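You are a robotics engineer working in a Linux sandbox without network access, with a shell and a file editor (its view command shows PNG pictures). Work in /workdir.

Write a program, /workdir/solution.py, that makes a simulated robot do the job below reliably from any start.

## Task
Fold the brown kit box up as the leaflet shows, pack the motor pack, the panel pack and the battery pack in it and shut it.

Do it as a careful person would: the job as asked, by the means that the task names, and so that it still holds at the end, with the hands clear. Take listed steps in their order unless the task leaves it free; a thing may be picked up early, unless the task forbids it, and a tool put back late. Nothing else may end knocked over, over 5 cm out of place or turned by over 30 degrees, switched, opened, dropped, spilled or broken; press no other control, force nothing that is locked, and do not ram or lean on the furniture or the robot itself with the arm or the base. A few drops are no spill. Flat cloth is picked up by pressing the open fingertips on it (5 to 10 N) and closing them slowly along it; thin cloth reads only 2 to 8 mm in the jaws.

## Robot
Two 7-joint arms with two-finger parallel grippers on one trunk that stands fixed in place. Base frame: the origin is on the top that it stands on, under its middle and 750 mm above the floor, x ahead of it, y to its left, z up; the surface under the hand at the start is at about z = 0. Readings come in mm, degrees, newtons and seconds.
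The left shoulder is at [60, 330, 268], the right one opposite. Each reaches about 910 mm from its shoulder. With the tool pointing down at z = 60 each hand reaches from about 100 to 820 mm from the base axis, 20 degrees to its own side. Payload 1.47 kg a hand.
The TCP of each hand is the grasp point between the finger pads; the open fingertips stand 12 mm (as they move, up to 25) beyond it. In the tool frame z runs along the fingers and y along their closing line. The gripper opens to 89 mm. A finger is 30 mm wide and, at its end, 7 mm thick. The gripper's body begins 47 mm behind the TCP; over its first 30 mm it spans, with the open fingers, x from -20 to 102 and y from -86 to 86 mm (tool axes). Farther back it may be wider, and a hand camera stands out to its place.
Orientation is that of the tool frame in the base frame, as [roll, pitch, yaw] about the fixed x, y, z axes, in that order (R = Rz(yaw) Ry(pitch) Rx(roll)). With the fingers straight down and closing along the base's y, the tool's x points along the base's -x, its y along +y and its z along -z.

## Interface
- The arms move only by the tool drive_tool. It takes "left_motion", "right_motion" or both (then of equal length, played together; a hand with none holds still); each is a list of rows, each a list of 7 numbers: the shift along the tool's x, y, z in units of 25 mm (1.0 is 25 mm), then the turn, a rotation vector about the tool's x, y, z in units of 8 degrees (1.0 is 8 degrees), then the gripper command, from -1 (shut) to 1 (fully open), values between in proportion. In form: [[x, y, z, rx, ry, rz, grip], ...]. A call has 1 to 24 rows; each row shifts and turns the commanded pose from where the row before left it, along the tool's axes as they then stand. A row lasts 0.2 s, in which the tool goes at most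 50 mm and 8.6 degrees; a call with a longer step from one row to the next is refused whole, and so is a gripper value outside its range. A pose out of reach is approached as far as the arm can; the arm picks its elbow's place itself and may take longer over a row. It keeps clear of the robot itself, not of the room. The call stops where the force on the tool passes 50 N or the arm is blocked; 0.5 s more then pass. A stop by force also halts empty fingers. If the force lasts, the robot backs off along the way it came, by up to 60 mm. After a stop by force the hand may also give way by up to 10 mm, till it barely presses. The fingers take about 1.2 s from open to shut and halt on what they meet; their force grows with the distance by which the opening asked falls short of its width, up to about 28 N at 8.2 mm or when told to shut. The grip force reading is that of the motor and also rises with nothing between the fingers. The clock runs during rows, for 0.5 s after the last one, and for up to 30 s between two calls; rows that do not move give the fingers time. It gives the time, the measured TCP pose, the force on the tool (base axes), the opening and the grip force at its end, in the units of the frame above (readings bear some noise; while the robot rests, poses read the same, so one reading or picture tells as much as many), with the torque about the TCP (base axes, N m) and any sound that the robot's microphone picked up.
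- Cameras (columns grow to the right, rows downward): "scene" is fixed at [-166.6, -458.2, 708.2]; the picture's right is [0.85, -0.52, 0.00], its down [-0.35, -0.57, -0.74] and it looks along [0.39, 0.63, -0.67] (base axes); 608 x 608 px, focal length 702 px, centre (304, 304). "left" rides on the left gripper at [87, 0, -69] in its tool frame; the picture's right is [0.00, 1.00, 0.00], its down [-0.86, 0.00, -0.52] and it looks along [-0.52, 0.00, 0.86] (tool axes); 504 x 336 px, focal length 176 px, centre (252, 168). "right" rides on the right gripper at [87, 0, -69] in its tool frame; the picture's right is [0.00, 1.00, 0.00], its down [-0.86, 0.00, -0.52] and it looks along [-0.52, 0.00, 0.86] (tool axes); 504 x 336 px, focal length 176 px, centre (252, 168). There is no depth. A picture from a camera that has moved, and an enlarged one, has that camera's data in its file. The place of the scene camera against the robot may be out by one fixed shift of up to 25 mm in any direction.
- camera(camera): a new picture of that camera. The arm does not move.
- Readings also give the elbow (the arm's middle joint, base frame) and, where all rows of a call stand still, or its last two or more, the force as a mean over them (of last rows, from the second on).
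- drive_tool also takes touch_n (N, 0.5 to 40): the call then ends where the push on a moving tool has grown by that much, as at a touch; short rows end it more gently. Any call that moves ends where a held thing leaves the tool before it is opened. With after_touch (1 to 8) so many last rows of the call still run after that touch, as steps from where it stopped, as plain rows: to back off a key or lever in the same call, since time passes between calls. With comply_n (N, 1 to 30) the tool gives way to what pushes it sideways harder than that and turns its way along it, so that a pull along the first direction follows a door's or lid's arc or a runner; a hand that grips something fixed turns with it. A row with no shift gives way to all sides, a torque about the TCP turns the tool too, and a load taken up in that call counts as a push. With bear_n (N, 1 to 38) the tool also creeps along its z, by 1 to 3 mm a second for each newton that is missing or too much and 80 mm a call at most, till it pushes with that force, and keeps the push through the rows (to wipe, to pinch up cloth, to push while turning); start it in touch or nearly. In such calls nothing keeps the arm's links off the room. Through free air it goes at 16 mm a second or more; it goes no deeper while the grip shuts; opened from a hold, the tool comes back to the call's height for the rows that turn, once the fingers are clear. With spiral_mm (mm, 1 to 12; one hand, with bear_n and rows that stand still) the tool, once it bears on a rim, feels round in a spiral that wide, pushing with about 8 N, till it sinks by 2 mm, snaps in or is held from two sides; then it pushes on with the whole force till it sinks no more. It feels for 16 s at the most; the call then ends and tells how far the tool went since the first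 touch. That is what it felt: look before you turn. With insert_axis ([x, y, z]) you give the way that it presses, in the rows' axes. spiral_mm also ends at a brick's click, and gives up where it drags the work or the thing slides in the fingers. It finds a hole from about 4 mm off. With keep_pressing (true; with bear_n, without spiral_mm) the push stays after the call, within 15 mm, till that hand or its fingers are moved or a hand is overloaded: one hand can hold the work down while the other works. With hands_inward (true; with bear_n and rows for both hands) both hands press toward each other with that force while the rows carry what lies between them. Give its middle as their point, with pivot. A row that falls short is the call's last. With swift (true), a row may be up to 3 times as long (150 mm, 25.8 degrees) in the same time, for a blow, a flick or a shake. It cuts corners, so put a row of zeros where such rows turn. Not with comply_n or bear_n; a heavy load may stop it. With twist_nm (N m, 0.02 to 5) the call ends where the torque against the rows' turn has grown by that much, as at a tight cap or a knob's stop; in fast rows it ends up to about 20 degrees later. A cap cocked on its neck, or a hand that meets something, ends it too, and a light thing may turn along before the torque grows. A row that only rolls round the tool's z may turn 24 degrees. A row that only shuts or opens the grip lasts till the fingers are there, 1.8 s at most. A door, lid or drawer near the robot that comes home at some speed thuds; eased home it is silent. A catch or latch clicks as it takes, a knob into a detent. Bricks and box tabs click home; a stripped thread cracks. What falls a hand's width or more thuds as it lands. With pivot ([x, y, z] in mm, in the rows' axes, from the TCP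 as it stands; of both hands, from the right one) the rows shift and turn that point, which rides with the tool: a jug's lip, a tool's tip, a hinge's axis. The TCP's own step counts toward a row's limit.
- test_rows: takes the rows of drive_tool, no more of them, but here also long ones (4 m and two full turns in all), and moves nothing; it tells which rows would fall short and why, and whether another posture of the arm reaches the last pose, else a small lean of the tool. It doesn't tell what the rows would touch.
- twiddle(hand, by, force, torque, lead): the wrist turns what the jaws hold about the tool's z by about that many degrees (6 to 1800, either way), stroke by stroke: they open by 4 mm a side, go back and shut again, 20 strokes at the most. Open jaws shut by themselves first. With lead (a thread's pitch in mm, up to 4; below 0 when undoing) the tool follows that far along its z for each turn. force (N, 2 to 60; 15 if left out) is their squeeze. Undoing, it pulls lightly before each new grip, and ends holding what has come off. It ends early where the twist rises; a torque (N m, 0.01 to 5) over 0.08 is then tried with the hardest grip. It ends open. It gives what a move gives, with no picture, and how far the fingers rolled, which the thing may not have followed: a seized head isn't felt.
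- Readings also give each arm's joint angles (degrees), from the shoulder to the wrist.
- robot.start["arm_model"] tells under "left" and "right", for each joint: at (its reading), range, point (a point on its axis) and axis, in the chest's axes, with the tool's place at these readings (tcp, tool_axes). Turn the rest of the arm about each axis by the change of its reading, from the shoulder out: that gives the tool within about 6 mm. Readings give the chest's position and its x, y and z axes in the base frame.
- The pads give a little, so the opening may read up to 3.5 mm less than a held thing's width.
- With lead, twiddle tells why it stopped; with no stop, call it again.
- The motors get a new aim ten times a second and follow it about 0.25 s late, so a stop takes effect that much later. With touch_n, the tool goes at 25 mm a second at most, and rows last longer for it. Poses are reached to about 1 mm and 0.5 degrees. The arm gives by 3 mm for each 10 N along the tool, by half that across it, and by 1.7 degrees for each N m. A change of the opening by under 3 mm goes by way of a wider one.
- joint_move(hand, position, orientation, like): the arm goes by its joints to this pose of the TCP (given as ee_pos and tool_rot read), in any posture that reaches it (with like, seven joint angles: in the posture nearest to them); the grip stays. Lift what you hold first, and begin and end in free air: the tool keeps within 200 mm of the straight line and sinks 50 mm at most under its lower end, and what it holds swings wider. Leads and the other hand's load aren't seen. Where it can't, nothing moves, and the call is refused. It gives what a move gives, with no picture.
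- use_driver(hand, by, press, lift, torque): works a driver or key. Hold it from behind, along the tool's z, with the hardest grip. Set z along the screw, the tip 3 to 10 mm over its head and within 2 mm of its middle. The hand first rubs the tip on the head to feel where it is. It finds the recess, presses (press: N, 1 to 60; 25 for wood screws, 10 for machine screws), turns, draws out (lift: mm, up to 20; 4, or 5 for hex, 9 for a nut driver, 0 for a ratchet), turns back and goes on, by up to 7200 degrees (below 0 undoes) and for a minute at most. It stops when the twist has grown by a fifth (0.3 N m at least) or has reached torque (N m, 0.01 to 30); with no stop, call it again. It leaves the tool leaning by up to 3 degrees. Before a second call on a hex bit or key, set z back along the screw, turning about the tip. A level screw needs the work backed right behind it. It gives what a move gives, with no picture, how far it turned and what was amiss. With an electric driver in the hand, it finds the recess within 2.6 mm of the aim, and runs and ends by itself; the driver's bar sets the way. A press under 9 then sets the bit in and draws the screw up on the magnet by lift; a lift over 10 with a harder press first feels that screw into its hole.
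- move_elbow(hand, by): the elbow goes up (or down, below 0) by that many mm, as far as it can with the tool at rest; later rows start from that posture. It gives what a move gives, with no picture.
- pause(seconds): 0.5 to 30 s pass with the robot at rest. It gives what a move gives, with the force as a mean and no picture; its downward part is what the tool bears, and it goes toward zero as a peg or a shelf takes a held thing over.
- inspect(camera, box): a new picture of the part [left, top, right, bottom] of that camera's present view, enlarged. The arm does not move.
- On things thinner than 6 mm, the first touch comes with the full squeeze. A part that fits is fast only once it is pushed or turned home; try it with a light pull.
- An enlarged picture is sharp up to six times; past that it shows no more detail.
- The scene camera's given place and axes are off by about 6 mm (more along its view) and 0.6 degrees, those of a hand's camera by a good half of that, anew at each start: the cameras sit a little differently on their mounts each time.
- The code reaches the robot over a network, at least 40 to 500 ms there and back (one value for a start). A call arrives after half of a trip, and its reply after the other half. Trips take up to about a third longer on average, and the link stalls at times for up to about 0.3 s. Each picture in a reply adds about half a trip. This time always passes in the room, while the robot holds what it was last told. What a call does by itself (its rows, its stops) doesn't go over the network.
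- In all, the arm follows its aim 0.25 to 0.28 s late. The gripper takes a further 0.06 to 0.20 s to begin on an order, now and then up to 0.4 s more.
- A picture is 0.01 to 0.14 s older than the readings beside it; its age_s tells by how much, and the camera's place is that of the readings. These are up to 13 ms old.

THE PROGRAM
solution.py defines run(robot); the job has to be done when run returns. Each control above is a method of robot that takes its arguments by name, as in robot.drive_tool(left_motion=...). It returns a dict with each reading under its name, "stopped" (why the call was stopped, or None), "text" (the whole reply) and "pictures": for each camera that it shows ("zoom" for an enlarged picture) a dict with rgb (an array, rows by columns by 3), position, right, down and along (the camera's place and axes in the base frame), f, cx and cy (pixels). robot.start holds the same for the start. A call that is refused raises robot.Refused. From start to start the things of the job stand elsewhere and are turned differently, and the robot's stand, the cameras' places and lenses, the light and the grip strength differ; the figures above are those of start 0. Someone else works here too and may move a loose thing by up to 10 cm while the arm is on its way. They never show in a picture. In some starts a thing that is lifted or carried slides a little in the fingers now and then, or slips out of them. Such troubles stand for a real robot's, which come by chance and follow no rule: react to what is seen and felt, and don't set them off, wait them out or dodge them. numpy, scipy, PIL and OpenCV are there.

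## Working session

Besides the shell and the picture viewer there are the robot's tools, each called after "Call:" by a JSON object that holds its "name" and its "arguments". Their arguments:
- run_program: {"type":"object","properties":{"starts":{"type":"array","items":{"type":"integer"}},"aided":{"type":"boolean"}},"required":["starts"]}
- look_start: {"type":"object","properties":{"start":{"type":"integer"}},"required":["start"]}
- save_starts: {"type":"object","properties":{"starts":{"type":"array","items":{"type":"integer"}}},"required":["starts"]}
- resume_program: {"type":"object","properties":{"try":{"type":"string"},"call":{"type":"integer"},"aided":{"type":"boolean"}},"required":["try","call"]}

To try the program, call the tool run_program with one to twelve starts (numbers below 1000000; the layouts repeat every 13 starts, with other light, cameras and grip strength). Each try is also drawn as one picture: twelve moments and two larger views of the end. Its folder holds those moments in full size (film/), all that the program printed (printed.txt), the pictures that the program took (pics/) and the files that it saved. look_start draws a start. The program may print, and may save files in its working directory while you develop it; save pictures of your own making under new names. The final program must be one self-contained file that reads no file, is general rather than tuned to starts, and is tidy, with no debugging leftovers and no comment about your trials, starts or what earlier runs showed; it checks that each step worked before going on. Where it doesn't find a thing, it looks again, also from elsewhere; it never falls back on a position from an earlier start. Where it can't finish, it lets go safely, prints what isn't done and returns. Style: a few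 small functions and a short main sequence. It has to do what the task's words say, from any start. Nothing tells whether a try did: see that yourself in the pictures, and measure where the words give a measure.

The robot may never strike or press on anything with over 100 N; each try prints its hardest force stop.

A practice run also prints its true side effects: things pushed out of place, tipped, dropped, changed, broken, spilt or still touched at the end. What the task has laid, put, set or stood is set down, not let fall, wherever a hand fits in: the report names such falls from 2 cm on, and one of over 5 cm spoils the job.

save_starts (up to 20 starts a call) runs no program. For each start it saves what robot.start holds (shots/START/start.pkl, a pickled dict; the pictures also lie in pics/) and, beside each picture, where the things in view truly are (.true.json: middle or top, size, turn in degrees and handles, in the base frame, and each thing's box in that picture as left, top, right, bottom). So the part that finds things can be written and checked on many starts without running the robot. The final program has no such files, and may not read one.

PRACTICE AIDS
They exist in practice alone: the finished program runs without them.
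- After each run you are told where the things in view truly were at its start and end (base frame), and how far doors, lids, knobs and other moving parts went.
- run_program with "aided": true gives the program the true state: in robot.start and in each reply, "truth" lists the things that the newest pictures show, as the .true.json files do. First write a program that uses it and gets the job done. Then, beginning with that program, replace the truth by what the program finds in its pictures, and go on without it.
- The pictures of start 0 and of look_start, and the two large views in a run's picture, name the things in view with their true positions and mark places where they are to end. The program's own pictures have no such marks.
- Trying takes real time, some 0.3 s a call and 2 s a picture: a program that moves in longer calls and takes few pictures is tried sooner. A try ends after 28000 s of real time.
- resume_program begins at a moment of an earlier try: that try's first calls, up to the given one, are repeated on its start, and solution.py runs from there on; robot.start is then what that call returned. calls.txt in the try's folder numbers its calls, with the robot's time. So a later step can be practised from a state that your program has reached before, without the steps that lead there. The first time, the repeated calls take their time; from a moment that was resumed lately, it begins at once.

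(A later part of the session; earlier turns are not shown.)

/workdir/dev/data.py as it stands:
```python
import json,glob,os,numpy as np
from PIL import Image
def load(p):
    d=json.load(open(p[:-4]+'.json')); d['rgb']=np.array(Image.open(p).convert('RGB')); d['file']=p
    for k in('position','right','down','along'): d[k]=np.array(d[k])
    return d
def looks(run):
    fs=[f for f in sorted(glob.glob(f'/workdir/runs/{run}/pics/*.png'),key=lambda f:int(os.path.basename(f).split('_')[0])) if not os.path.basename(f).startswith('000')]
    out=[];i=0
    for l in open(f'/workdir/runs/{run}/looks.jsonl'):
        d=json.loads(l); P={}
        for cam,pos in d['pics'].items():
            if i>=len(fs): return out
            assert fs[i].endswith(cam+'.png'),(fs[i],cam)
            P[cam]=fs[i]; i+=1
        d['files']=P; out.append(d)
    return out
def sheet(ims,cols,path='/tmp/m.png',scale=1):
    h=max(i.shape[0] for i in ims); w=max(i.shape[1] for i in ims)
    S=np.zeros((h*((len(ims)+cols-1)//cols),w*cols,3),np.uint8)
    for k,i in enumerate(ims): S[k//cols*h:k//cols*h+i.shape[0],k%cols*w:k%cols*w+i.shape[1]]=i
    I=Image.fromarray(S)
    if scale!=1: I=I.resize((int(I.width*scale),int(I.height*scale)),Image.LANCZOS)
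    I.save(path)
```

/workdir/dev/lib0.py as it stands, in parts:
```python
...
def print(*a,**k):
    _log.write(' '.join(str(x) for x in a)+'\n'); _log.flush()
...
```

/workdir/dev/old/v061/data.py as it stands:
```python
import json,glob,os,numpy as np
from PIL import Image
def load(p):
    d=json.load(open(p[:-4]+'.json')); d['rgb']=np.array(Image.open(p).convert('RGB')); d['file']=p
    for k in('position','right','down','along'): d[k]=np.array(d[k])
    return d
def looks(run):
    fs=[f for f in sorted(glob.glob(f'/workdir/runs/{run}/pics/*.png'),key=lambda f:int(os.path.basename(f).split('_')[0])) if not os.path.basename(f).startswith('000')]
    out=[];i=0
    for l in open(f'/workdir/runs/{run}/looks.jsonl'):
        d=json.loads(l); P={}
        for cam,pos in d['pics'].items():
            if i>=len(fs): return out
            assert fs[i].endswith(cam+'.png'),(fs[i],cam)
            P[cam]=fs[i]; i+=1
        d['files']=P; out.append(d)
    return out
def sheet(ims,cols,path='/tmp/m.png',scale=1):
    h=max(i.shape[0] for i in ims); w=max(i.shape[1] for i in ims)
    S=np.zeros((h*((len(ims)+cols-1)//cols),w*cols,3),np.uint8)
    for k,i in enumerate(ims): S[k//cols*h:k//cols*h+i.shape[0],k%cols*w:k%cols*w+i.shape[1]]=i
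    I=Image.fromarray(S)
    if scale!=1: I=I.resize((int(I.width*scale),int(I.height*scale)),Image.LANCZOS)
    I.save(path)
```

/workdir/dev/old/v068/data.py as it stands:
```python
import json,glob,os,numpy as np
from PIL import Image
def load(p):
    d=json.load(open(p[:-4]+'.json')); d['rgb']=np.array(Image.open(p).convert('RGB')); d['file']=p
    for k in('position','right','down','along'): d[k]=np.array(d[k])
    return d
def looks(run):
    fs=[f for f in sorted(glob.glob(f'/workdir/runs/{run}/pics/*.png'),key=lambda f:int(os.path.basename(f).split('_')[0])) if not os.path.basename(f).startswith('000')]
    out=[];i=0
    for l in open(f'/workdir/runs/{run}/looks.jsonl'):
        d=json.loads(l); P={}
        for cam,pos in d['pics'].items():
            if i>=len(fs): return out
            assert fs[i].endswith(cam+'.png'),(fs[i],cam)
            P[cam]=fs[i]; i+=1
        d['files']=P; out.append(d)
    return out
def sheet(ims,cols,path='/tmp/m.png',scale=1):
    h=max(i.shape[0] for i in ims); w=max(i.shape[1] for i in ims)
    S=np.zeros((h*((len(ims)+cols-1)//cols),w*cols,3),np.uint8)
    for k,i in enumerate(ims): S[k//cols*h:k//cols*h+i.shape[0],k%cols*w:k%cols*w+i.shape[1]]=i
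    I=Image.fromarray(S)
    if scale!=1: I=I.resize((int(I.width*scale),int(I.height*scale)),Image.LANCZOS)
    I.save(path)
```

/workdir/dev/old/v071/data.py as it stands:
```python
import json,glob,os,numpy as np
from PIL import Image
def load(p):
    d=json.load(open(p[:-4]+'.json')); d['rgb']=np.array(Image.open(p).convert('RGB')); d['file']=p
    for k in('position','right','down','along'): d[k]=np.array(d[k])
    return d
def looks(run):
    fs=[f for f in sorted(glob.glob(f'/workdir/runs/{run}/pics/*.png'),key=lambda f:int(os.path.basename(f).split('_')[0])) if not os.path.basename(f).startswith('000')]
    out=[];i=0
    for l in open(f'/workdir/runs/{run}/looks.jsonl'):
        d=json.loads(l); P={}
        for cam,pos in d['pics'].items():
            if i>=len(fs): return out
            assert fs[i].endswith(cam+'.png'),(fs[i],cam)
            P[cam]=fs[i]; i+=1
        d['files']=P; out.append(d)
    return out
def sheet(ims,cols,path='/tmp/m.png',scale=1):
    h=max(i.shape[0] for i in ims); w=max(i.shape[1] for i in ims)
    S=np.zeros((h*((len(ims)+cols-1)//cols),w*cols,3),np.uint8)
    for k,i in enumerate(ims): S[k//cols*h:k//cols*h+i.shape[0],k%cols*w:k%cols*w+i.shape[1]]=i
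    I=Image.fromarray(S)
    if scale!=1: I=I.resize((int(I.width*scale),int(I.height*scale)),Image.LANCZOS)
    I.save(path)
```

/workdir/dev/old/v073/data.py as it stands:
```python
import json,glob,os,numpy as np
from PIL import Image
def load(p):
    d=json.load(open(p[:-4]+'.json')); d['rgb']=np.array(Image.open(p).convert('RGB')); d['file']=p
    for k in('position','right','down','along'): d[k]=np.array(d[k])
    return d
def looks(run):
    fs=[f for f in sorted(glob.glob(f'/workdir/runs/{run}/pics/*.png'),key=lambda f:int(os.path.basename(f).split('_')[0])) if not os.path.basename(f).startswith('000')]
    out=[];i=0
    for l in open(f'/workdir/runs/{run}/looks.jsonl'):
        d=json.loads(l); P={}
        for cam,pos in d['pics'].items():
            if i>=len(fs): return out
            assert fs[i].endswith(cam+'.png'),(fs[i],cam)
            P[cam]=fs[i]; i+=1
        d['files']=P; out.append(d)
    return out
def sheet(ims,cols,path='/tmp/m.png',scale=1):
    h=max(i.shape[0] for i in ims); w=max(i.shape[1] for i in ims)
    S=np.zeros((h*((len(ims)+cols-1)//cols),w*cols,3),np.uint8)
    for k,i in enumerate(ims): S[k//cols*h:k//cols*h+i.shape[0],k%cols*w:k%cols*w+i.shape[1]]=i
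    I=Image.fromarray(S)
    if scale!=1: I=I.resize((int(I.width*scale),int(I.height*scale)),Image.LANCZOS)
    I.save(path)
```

Call:
{"name": "run_program", "arguments": {"starts": [145,155]}}

```text
start 145: the program ran to its end; ended at 111 s after 84 calls; force stops 1, the hardest at 50 N; side effects: none; picture: runs/081_start145/film.png
truly, at the start (base frame, mm): brown kit box middle [164.0, -141.0, 2.0], turned -12.0 degrees; motor pack middle [84.0, -575.0, 22.0], turned -52.0 degrees; brown kit box inside top [164.0, -139.0, 3.0], turned -12.0 degrees; panel pack middle [149.0, -532.0, 17.0], turned -61.0 degrees; battery pack middle [215.0, -490.0, 18.0], turned -49.0 degrees; box leaflet middle [462.0, -191.0, 133.0], turned -106.0 degrees; brown kit box right back ear middle [301.0, -71.0, 2.0], turned to 0.0 degrees (shut 90.0, open 0.0); brown kit box right lid wing middle [309.0, 23.0, 2.0], turned to 0.0 degrees (shut 90.0, open 0.0); pack board middle [149.0, -532.0, 4.0], turned -57.0 degrees; brown kit box right side middle [282.0, -165.0, 2.0], turned to 0.0 degrees (shut 90.0, open 0.0); yellow t-shirt middle [101.0, -1023.0, 36.0]; brown kit box lid middle [201.0, 42.0, 2.0], turned to 0.0 degrees (shut 90.0, open 0.0); brown kit box back wall middle [183.0, -47.0, 2.0], turned to -0.0 degrees (shut 90.0, open 0.0); brown kit box lid flap middle [218.0, 126.0, 2.0], turned to 0.0 degrees (shut 90.0, open 0.0); brown kit box right front ear middle [262.0, -260.0, 2.0], turned to -0.0 degrees (shut 90.0, open 0.0); blue tray middle [195.0, -1035.0, 20.0], turned -90.0 degrees
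truly, at the end (base frame, mm): brown kit box middle [110.0, 140.0, 2.0], turned -9.0 degrees; motor pack middle [84.0, -575.0, 22.0], turned -52.0 degrees; brown kit box inside top [110.0, 142.0, 3.0], turned -9.0 degrees; battery pack middle [215.0, -490.0, 18.0], turned -49.0 degrees; brown kit box front wall middle [95.0, 46.0, 2.0], turned to 0.0 degrees (shut 90.0, open 0.0); brown kit box wall top middle [91.0, 19.0, 2.0], turned to 0.0 degrees (shut 90.0, open 0.0); brown kit box inner wall middle [87.0, -8.0, 2.0], turned to 0.0 degrees (shut 90.0, open 0.0); brown kit box right front ear middle [214.0, 26.0, 2.0], turned to 0.0 degrees (shut 90.0, open 0.0); brown kit box right side middle [229.0, 122.0, 2.0], turned to 0.2 degrees (shut 90.0, open 0.0); brown kit box left front ear middle [-24.0, 63.0, 2.0], turned to 0.0 degrees (shut 90.0, open 0.0); brown kit box left side middle [-9.0, 159.0, 2.0], turned to 0.3 degrees (shut 90.0, open 0.0); brown kit box back wall middle [125.0, 235.0, 2.0], turned to 0.0 degrees (shut 90.0, open 0.0); brown kit box right back ear middle [244.0, 216.0, 2.0], turned to 0.3 degrees (shut 90.0, open 0.0); brown kit box left back ear middle [6.0, 253.0, 2.0], turned to 0.2 degrees (shut 90.0, open 0.0); brown kit box right lid wing middle [248.0, 310.0, 2.0], turned to 0.1 degrees (shut 90.0, open 0.0); brown kit box lid middle [139.0, 325.0, 2.0], turned to -0.0 degrees (shut 90.0, open 0.0)
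truly, parts that move: brown kit box right back ear turns from 90 (shut) to 0 (open) degrees: 0 at the start, 0 to 0.3 on the way, 0.3 at the end; brown kit box right lid wing turns from 90 (shut) to 0 (open) degrees: 0 at the start, 0 to 0.1 on the way, 0.1 at the end; brown kit box right side turns from 90 (shut) to 0 (open) degrees: 0 at the start, 0 to 0.2 on the way, 0.2 at the end; brown kit box lid turns from 90 (shut) to 0 (open) degrees: 0 at the start, -0.1 to 0 on the way, -0 at the end; brown kit box back wall turns from 90 (shut) to 0 (open) degrees: -0 at the start, -0 to 0.1 on the way, 0 at the end; brown kit box lid flap turns from 90 (shut) to 0 (open) degrees: 0 at the start, 0 to 0 on the way, 0 at the end; brown kit box right front ear turns from 90 (shut) to 0 (open) degrees: -0 at the start, -0 to -0 on the way, 0 at the end; brown kit box inner wall turns from 90 (shut) to 0 (open) degrees: 0 at the start, 0 to 0 on the way, 0 at the end
start [166, -119, 30] [-2, -1, 9] [50, -10, 16, 165, 0, 37, -13] [45, -320, 563] [0.03, -0.01, 0.05] None
stop [162, -102, 30] [0, 0, 1] [51, -8, 17, 163, 0, 37, -12] [54, -313, 566] [0.0, -0.01, -0.01] stopped in row 4 (right hand): the force
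drag_blank: stopped in row 4 (right hand): the force on the tool passed its limit at 50 N (the readings are from after the stop); the commanded pose is now the measured one
start [167, -118, 30] [-1, 0, 9] [50, -10, 17, 165, 0, 37, -12] [44, -324, 565] [0.05, 0.03, 0.05] None
4 [164, -98, 30] [1, -6, 14] [50, -7, 18, 162, -1, 37, -11] [57, -307, 566] [-0.02, -0.03, -0.02] None
8 [160, -74, 30] [2, -6, 13] [51, -3, 20, 158, -3, 38, -8] [68, -291, 564] [-0.03, -0.05, -0.04] None
12 [155, -50, 30] [2, -4, 12] [52, 0, 21, 154, -4, 38, -6] [76, -279, 560] [-0.01, -0.04, 0.01] None
16 [150, -27, 30] [2, -5, 13] [52, 4, 22, 150, -6, 39, -4] [85, -266, 558] [0.01, -0.08, -0.04] None
20 [145, -4, 30] [2, -6, 11] [53, 7, 22, 145, -8, 40, -3] [95, -249, 550] [0.1, 0.03, -0.02] None
24 [141, 19, 30] [1, -6, 14] [55, 11, 23, 141, -10, 42, -1] [103, -236, 546] [-0.03, -0.04, -0.03] None
28 [135, 43, 30] [2, -4, 10] [56, 14, 23, 136, -11, 44, 0] [108, -220, 539] [-0.01, -0.07, -0.01] None
32 [130, 66, 30] [1, -4, 10] [58, 18, 23, 131, -13, 46, 1] [115, -204, 533] [-0.02, -0.02, 0.01] None
start [171, -37, 30] [1, 0, 8] [46, 4, 24, 150, -5, 39, -3] [93, -268, 558] [0.04, -0.04, -0.02] None
4 [168, -15, 30] [0, -5, 12] [47, 7, 25, 146, -7, 41, -2] [101, -254, 552] [-0.04, 0.02, 0.0] None
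8 [163, 7, 30] [2, -4, 13] [48, 10, 25, 142, -9, 42, 0] [111, -241, 546] [-0.02, -0.04, -0.02] None
12 [159, 32, 30] [2, -2, 8] [50, 14, 25, 137, -12, 44, 1] [117, -230, 542] [0.0, -0.06, 0.03] None
16 [154, 54, 30] [1, -3, 9] [51, 17, 26, 133, -13, 45, 2] [124, -214, 536] [-0.01, -0.06, -0.01] None
20 [151, 78, 30] [1, -4, 10] [53, 21, 26, 127, -15, 48, 3] [129, -200, 524] [0.01, -0.05, 0.07] None
24 [147, 102, 30] [2, -4, 10] [55, 24, 25, 122, -17, 50, 3] [134, -185, 514] [-0.04, -0.07, -0.01] None
28 [144, 114, 30] [1, -3, 9] [56, 26, 25, 120, -17, 51, 3] [136, -177, 513] [-0.03, 0.01, -0.01] None
start [144, 67, 30] [0, -2, 8] [50, 20, 29, 129, -14, 48, 9] [133, -206, 528] [-0.01, -0.01, -0.01] None
4 [141, 88, 30] [0, -4, 13] [51, 23, 29, 125, -16, 49, 9] [139, -192, 520] [-0.08, -0.02, -0.01] None
8 [140, 105, 30] [1, -2, 9] [53, 26, 28, 121, -17, 51, 8] [140, -183, 512] [-0.01, -0.06, -0.02] None

start 155: the program ran to its end; ended at 84 s after 71 calls; force stops 0; side effects: none; picture: runs/081_start155/film.png
truly, at the start (base frame, mm): brown kit box middle [99.0, -163.0, 2.0], turned 20.0 degrees; motor pack middle [377.0, -578.0, 22.0], turned 66.0 degrees; brown kit box inside top [98.0, -161.0, 3.0], turned 20.0 degrees; panel pack middle [309.0, -540.0, 17.0], turned 57.0 degrees; battery pack middle [241.0, -502.0, 18.0], turned 69.0 degrees; box leaflet middle [438.0, -115.0, 133.0], turned -75.0 degrees; brown kit box right side middle [212.0, -121.0, 2.0], turned to 0.0 degrees (shut 90.0, open 0.0); brown kit box right back ear middle [179.0, -32.0, 2.0], turned to 0.0 degrees (shut 90.0, open 0.0); brown kit box right front ear middle [246.0, -213.0, 2.0], turned to -0.0 degrees (shut 90.0, open 0.0); brown kit box right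 lid wing middle [137.0, 53.0, 2.0], turned to 0.0 degrees (shut 90.0, open 0.0); brown kit box back wall middle [66.0, -73.0, 2.0], turned to -0.0 degrees (shut 90.0, open 0.0); brown kit box front wall middle [132.0, -253.0, 2.0], turned to -0.0 degrees (shut 90.0, open 0.0); brown kit box wall top middle [141.0, -279.0, 2.0], turned to -0.0 degrees (shut 90.0, open 0.0); yellow t-shirt middle [101.0, -1023.0, 36.0]; brown kit box inner wall middle [151.0, -304.0, 2.0], turned to -0.0 degrees (shut 90.0, open 0.0); brown kit box lid middle [35.0, 12.0, 2.0], turned to -0.0 degrees (shut 90.0, open 0.0)
truly, at the end (base frame, mm): brown kit box middle [109.0, 143.0, 2.0], turned 24.0 degrees; motor pack middle [377.0, -578.0, 22.0], turned 66.0 degrees; brown kit box inside top [108.0, 145.0, 3.0], turned 24.0 degrees; panel pack middle [309.0, -540.0, 17.0], turned 57.0 degrees; brown kit box front wall middle [148.0, 56.0, 2.0], turned to 0.0 degrees (shut 90.0, open 0.0); brown kit box wall top middle [159.0, 31.0, 2.0], turned to -0.0 degrees (shut 90.0, open 0.0); brown kit box inner wall middle [169.0, 6.0, 2.0], turned to 0.0 degrees (shut 90.0, open 0.0); brown kit box left front ear middle [38.0, 6.0, 2.0], turned to 0.1 degrees (shut 90.0, open 0.0); brown kit box right front ear middle [259.0, 103.0, 2.0], turned to 0.1 degrees (shut 90.0, open 0.0); brown kit box left side middle [-1.0, 95.0, 2.0], turned to 0.3 degrees (shut 90.0, open 0.0); brown kit box right side middle [219.0, 192.0, 2.0], turned to 0.2 degrees (shut 90.0, open 0.0); brown kit box back wall middle [70.0, 231.0, 2.0], turned to 0.0 degrees (shut 90.0, open 0.0); brown kit box left back ear middle [-40.0, 182.0, 2.0], turned to 0.3 degrees (shut 90.0, open 0.0); brown kit box right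 back ear middle [181.0, 279.0, 2.0], turned to 0.2 degrees (shut 90.0, open 0.0); brown kit box lid middle [34.0, 314.0, 2.0], turned to -0.0 degrees (shut 90.0, open 0.0); brown kit box left lid wing middle [-68.0, 272.0, 2.0], turned to 0.0 degrees (shut 90.0, open 0.0)
truly, parts that move: brown kit box right side turns from 90 (shut) to 0 (open) degrees: 0 at the start, 0 to 0.2 on the way, 0.2 at the end; brown kit box right back ear turns from 90 (shut) to 0 (open) degrees: 0 at the start, 0 to 0.2 on the way, 0.2 at the end; brown kit box right front ear turns from 90 (shut) to 0 (open) degrees: -0 at the start, -0 to 0.1 on the way, 0.1 at the end; brown kit box right lid wing turns from 90 (shut) to 0 (open) degrees: 0 at the start, 0 to 0.1 on the way, 0.1 at the end; brown kit box back wall turns from 90 (shut) to 0 (open) degrees: -0 at the start, -0 to 0.1 on the way, 0 at the end; brown kit box front wall turns from 90 (shut) to 0 (open) degrees: -0 at the start, -0 to 0.1 on the way, 0 at the end; brown kit box wall top turns from 90 (shut) to 0 (open) degrees: -0 at the start, -0 to -0 on the way, -0 at the end; brown kit box inner wall turns from 90 (shut) to 0 (open) degrees: -0 at the start, -0 to -0 on the way, 0 at the end
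start [133, -121, 30] [-2, -1, 9] [60, -15, 18, 170, -4, 35, -30] [31, -345, 562] [0.08, 0.05, 0.01] None
4 [133, -98, 30] [-1, -5, 13] [59, -10, 19, 165, -5, 35, -26] [46, -326, 564] [-0.03, 0.08, 0.02] None
8 [133, -75, 29] [-1, -6, 14] [58, -6, 20, 161, -7, 36, -22] [53, -303, 563] [-0.04, 0.05, 0.03] None
12 [134, -51, 30] [-1, -6, 14] [58, -1, 20, 156, -8, 38, -18] [71, -286, 559] [-0.03, 0.07, 0.03] None
16 [135, -28, 30] [1, -5, 9] [58, 3, 20, 151, -10, 39, -14] [81, -264, 556] [-0.03, 0.0, 0.02] None
20 [135, -4, 30] [0, -5, 12] [58, 7, 20, 146, -10, 40, -11] [90, -248, 554] [-0.02, 0.07, 0.0] None
24 [135, 21, 30] [0, -5, 13] [59, 11, 20, 141, -11, 42, -7] [97, -233, 545] [-0.02, 0.0, 0.04] None
28 [135, 45, 30] [0, -4, 9] [60, 14, 20, 136, -12, 44, -4] [104, -217, 539] [0.0, 0.03, 0.01] None
32 [135, 69, 30] [-1, -5, 13] [60, 18, 20, 130, -12, 46, -1] [114, -200, 534] [-0.03, 0.04, 0.05] None
start [123, -55, 30] [0, -1, 9] [59, -3, 23, 158, -11, 36, -26] [55, -292, 561] [0.02, 0.07, 0.03] None
4 [122, -33, 30] [1, -3, 6] [58, 1, 23, 153, -12, 38, -21] [69, -275, 558] [0.05, 0.04, -0.02] None
8 [122, -10, 30] [-1, -4, 10] [59, 5, 23, 148, -13, 39, -17] [84, -255, 554] [-0.03, 0.05, 0.02] None
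12 [121, 14, 30] [0, -5, 13] [59, 9, 23, 144, -14, 41, -13] [91, -240, 549] [-0.04, -0.01, 0.03] None
16 [120, 37, 30] [0, -5, 13] [60, 13, 22, 138, -14, 43, -9] [99, -222, 543] [-0.03, 0.04, 0.03] None
20 [120, 60, 30] [1, -6, 12] [61, 16, 22, 134, -14, 44, -6] [105, -208, 536] [-0.03, 0.05, 0.01] None
24 [118, 84, 30] [-1, -5, 11] [62, 20, 21, 128, -14, 47, -3] [113, -192, 525] [-0.06, 0.06, 0.0] None
28 [117, 107, 30] [1, -4, 11] [63, 23, 21, 122, -14, 49, 1] [115, -180, 520] [-0.09, 0.0, -0.03] None
32 [117, 119, 30] [-1, -3, 10] [64, 25, 20, 120, -14, 50, 3] [118, -172, 512] [-0.03, 0.01, 0.02] None
start [128, 63, 30] [0, -2, 8] [62, 17, 22, 132, -19, 45, -18] [103, -202, 533] [0.04, 0.08, 0.0] None
4 [123, 84, 30] [1, -4, 11] [63, 20, 21, 127, -18, 48, -15] [111, -193, 528] [-0.04, -0.04, -0.02] None
8 [115, 106, 30] [2, -4, 10] [65, 23, 21, 122, -18, 50, -11] [112, -178, 518] [-0.04, -0.07, 0.01] None
```

```bash
cd /workdir; cp dev/old/v080/solution.py solution.py; ls dev dev/old; ls shots | head -30; ls *.png dev/*.png 2>/dev/null; cat > /tmp/s.py <<'E'
import sys; sys.path.insert(0,'/workdir/dev')
from data import *
import cv2
im=load('/workdir/runs/080_start154/pics/000_scene.png')['rgb']
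im=cv2.resize(im[60:420,290:608],None,fx=4,fy=4,interpolation=cv2.INTER_CUBIC)
sheet([im],1)
E
python3 /tmp/s.py
```

```text
dev:
b.sh
base.py
bx.sh
c.sh
cheat.py
data.py
dbg.py
dbg2.py
drop.py
e1.py
e2.py
ends.py
fam.py
final.py
fold.py
inbox.py
kin.py
last.sh
lay.py
lg.sh
lib0.py
lid.py
look.py
m.py
main.py
maps.py
mk.sh
old
packs.py
place.py
pp.py
r.py
reach.py
rig.py
s0.py
s1.py
s2.py
s3.py
s4.py
s5.py
s6.py
see.py
sols.py
sub.py
sum.sh
t0.py
t1.py
t2.py
t3.py
tray.py
u.py
v.sh
x1.py
x2.py
x3.py
x4.py

dev/old:
base.py
dbg.py
lid.py
r.py
rig.py
see_v1.py
tray.py
v059
v061
v065
v068
v071
v073
v078
v080
0
1
10
11
12
2
3
4
5
6
7
8
9
```

View /tmp/m.png

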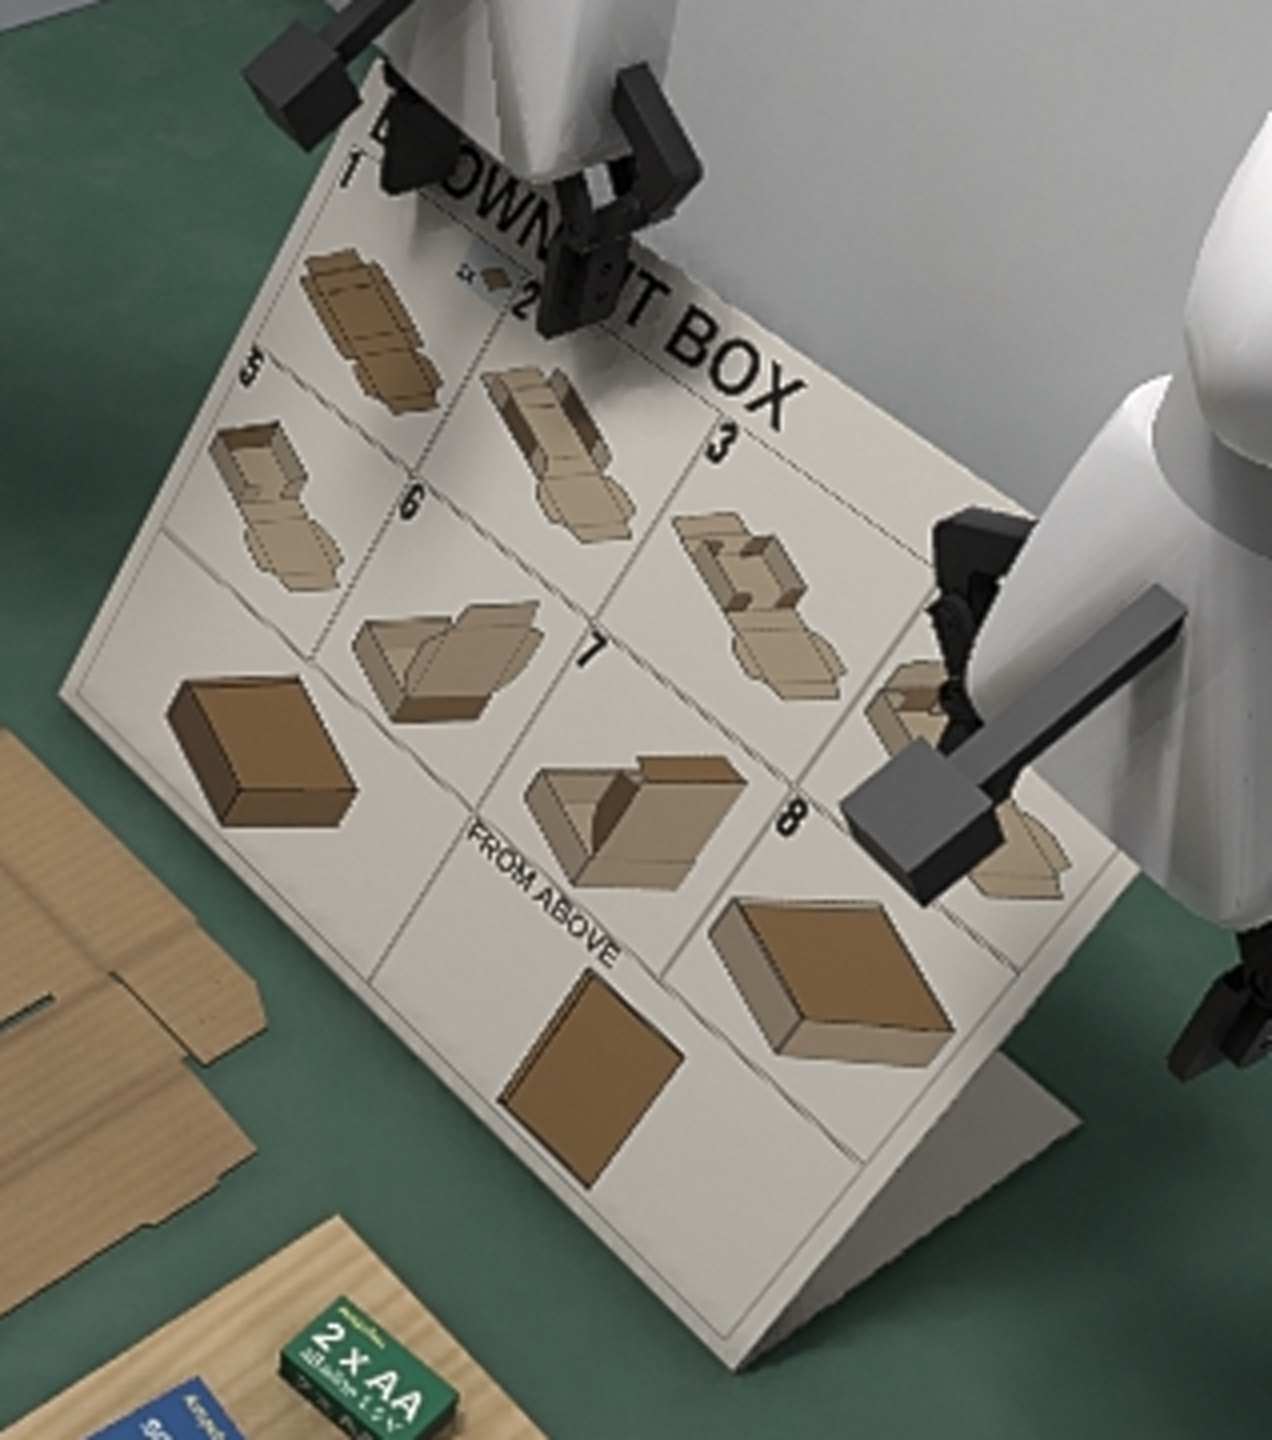

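```bash
cd /workdir; cat dev/lay.py | head -60; python3 - <<'E'
import json,glob
d=json.load(open(glob.glob('/workdir/shots/0/pics/*scene*.true.json')[0]))
L=d if isinstance(d,list) else d.get('things',d)
for t in L:
    if t['name'] in('box leaflet','pack board','brown kit box'): print(t)
E
cat dev/kin.py | head -70; cat dev/final.py; cat dev/mk.sh dev/bx.sh
```

```text
import json,glob,numpy as np,cv2,pickle
from PIL import Image,ImageDraw
W=Image.new('RGB',(5*330,3*470),'white')
sizes=set()
for s in range(13):
    T={}
    for f in glob.glob(f'shots/{s}/pics/*.true.json'):
        d=json.load(open(f)); d=d if isinstance(d,list) else d.get('things',d)
        for t in d: T[t['name']]=t
    b=T['brown kit box']; m=1 if np.cos(np.radians(b['yaw']))>0 else -1
    im=Image.new('RGB',(330,470),'white'); D=ImageDraw.Draw(im); k=.36
    P=lambda x,y:(110+x*k,210-m*y*k)
    out=[]
    for n,t in T.items():
        if 'size' not in t or 'centre' not in t: continue
        c=t['centre']; a=np.radians(t.get('yaw',0)); w,h=t['size'][0]/2,t['size'][1]/2
        if 'kit box' in n or 'pack' in n: sizes.add((n,tuple(t['size'])))
        pts=[P(c[0]+u*np.cos(a)-v*np.sin(a),c[1]+u*np.sin(a)+v*np.cos(a)) for u,v in((-w,-h),(w,-h),(w,h),(-w,h))]
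        col={'mot':'red','pan':'blue','bat':'green','pac':'orange','bro':'brown'}.get(n[:3],'gray')
        D.polygon(pts,outline=col)
        if col=='gray': D.text(P(*c[:2]),n[:12],fill='gray')
        if 'pack' in n: out.append(f"{n[:3]}({c[0]:.0f},{m*c[1]:.0f},{m*t['yaw']:.0f})")
    for x,y,r in((0,0,50),(60,330,63),(60,-330,63)):
        u,v=P(x,y); D.ellipse((u-r*k,v-r*k,u+r*k,v+r*k),outline='black')
    D.rectangle((*P(172-98,m*(-20+72)),*P(172+98,m*(-20-72))),outline='magenta')
    D.text((3,3),str(s),fill='black'); W.paste(im,((s%5)*330,(s//5)*470))
    print(s,m,' '.join(sorted(out)),[n for n in T if 'kit box' not in n and 'pack' not in n])
W.save('/tmp/m.png'); print(sorted(sizes))
{'name': 'brown kit box', 'centre': [163.0, 152.0, 2.0], 'size': [193.0, 143.0, 3.0], 'yaw': 0.0, 'tilt': 0, 'foot_top_z': [0.0, 3.0], 'box': [184, 290, 356, 390]}
{'name': 'box leaflet', 'centre': [420.0, 187.0, 133.0], 'size': [420.0, 193.0, 265.0], 'yaw': -88.0, 'tilt': 0, 'foot_top_z': [0.0, 265.0], 'box': [278, 50, 575, 377]}
{'name': 'pack board', 'centre': [252.0, -162.0, 4.0], 'size': [130.0, 240.0, 8.0], 'yaw': 122.0, 'tilt': 0, 'foot_top_z': [0.0, 8.0], 'box': [398, 386, 550, 500]}
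import numpy as np, pickle
from scipy.spatial.transform import Rotation as Rot
S=pickle.load(open('/workdir/shots/0/start.pkl','rb'))
def rv(a,t):
    K=np.array([[0,-a[2],a[1]],[a[2],0,-a[0]],[-a[1],a[0],0]]); return np.eye(3)+np.sin(t)*K+(1-np.cos(t))*K@K
class Arm:
    def __init__(s,h):
        m=S['arm_model'][h]; s.at=np.radians(m['at']); s.rng=np.radians(m['range']); o=np.array([0,0,268.])
        s.pt=np.array(m['point'])+o; s.ax=np.array(m['axis']); s.ax/=np.linalg.norm(s.ax,axis=1)[:,None]; s.tcp=np.array(m['tcp'])+o; s.R0=np.array(m['tool_axes']).T
    def fk(s,q):
        R=np.eye(3); t=np.zeros(3); P=[];Ax=[]
        for i in range(7):
            P.append(R@s.pt[i]+t); Ax.append(R@s.ax[i])
            r=rv(s.ax[i],q[i]-s.at[i]); t=t+R@(s.pt[i]-r@s.pt[i]); R=R@r
        return R@s.tcp+t,R@s.R0,np.array(P),np.array(Ax)
    def ik(s,p,R,q0,it=80):
        q=np.array(q0,float)
        for k in range(it):
            x,Q,P,Ax=s.fk(q); e=np.r_[(p-x)/300,Rot.from_matrix(R@Q.T).as_rotvec()]
            if np.linalg.norm(e)<1e-3: return q
            J=np.r_[np.cross(Ax,x-P).T/300,Ax.T]
            d=J.T@np.linalg.solve(J@J.T+1e-3*np.eye(6),e); d*=min(1,0.4/np.abs(d).max())
            q=np.clip(q+d,s.rng[:,0],s.rng[:,1])
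        return None
import re
s=''.join(open(f'/workdir/dev/{f}.py').read() for f in ('rig','see','base','look','tray','lid','packs','main'))
s=''.join(l for l in s.splitlines(True) if not re.match(r'\s*(st\(|log\(|packs\[name\]\.score)',l))
s=re.sub(r'\n{3,}','\n\n\n',s)
s=re.sub(r'([^\n])\n\n(# ----)',r'\1\n\n\n\2',s)
open('/workdir/solution.py','w').write(s)
import os; os.chdir('/tmp'); exec(s,{})
assert not re.search(r'\b(st|log)\(|truth',s)
print(len(s.splitlines()),'lines; longest',max(map(len,s.splitlines())))
#!/bin/bash
cd /workdir; cat "$@" > solution.py; python3 -m py_compile solution.py
#!/bin/bash
cd /workdir; dev/mk.sh dev/rig.py dev/dbg.py dev/see.py dev/base.py dev/look.py dev/tray.py dev/lid.py dev/packs.py dev/main.py dev/dbg2.py dev/x2.py ${1:-dev/x3.py}
```

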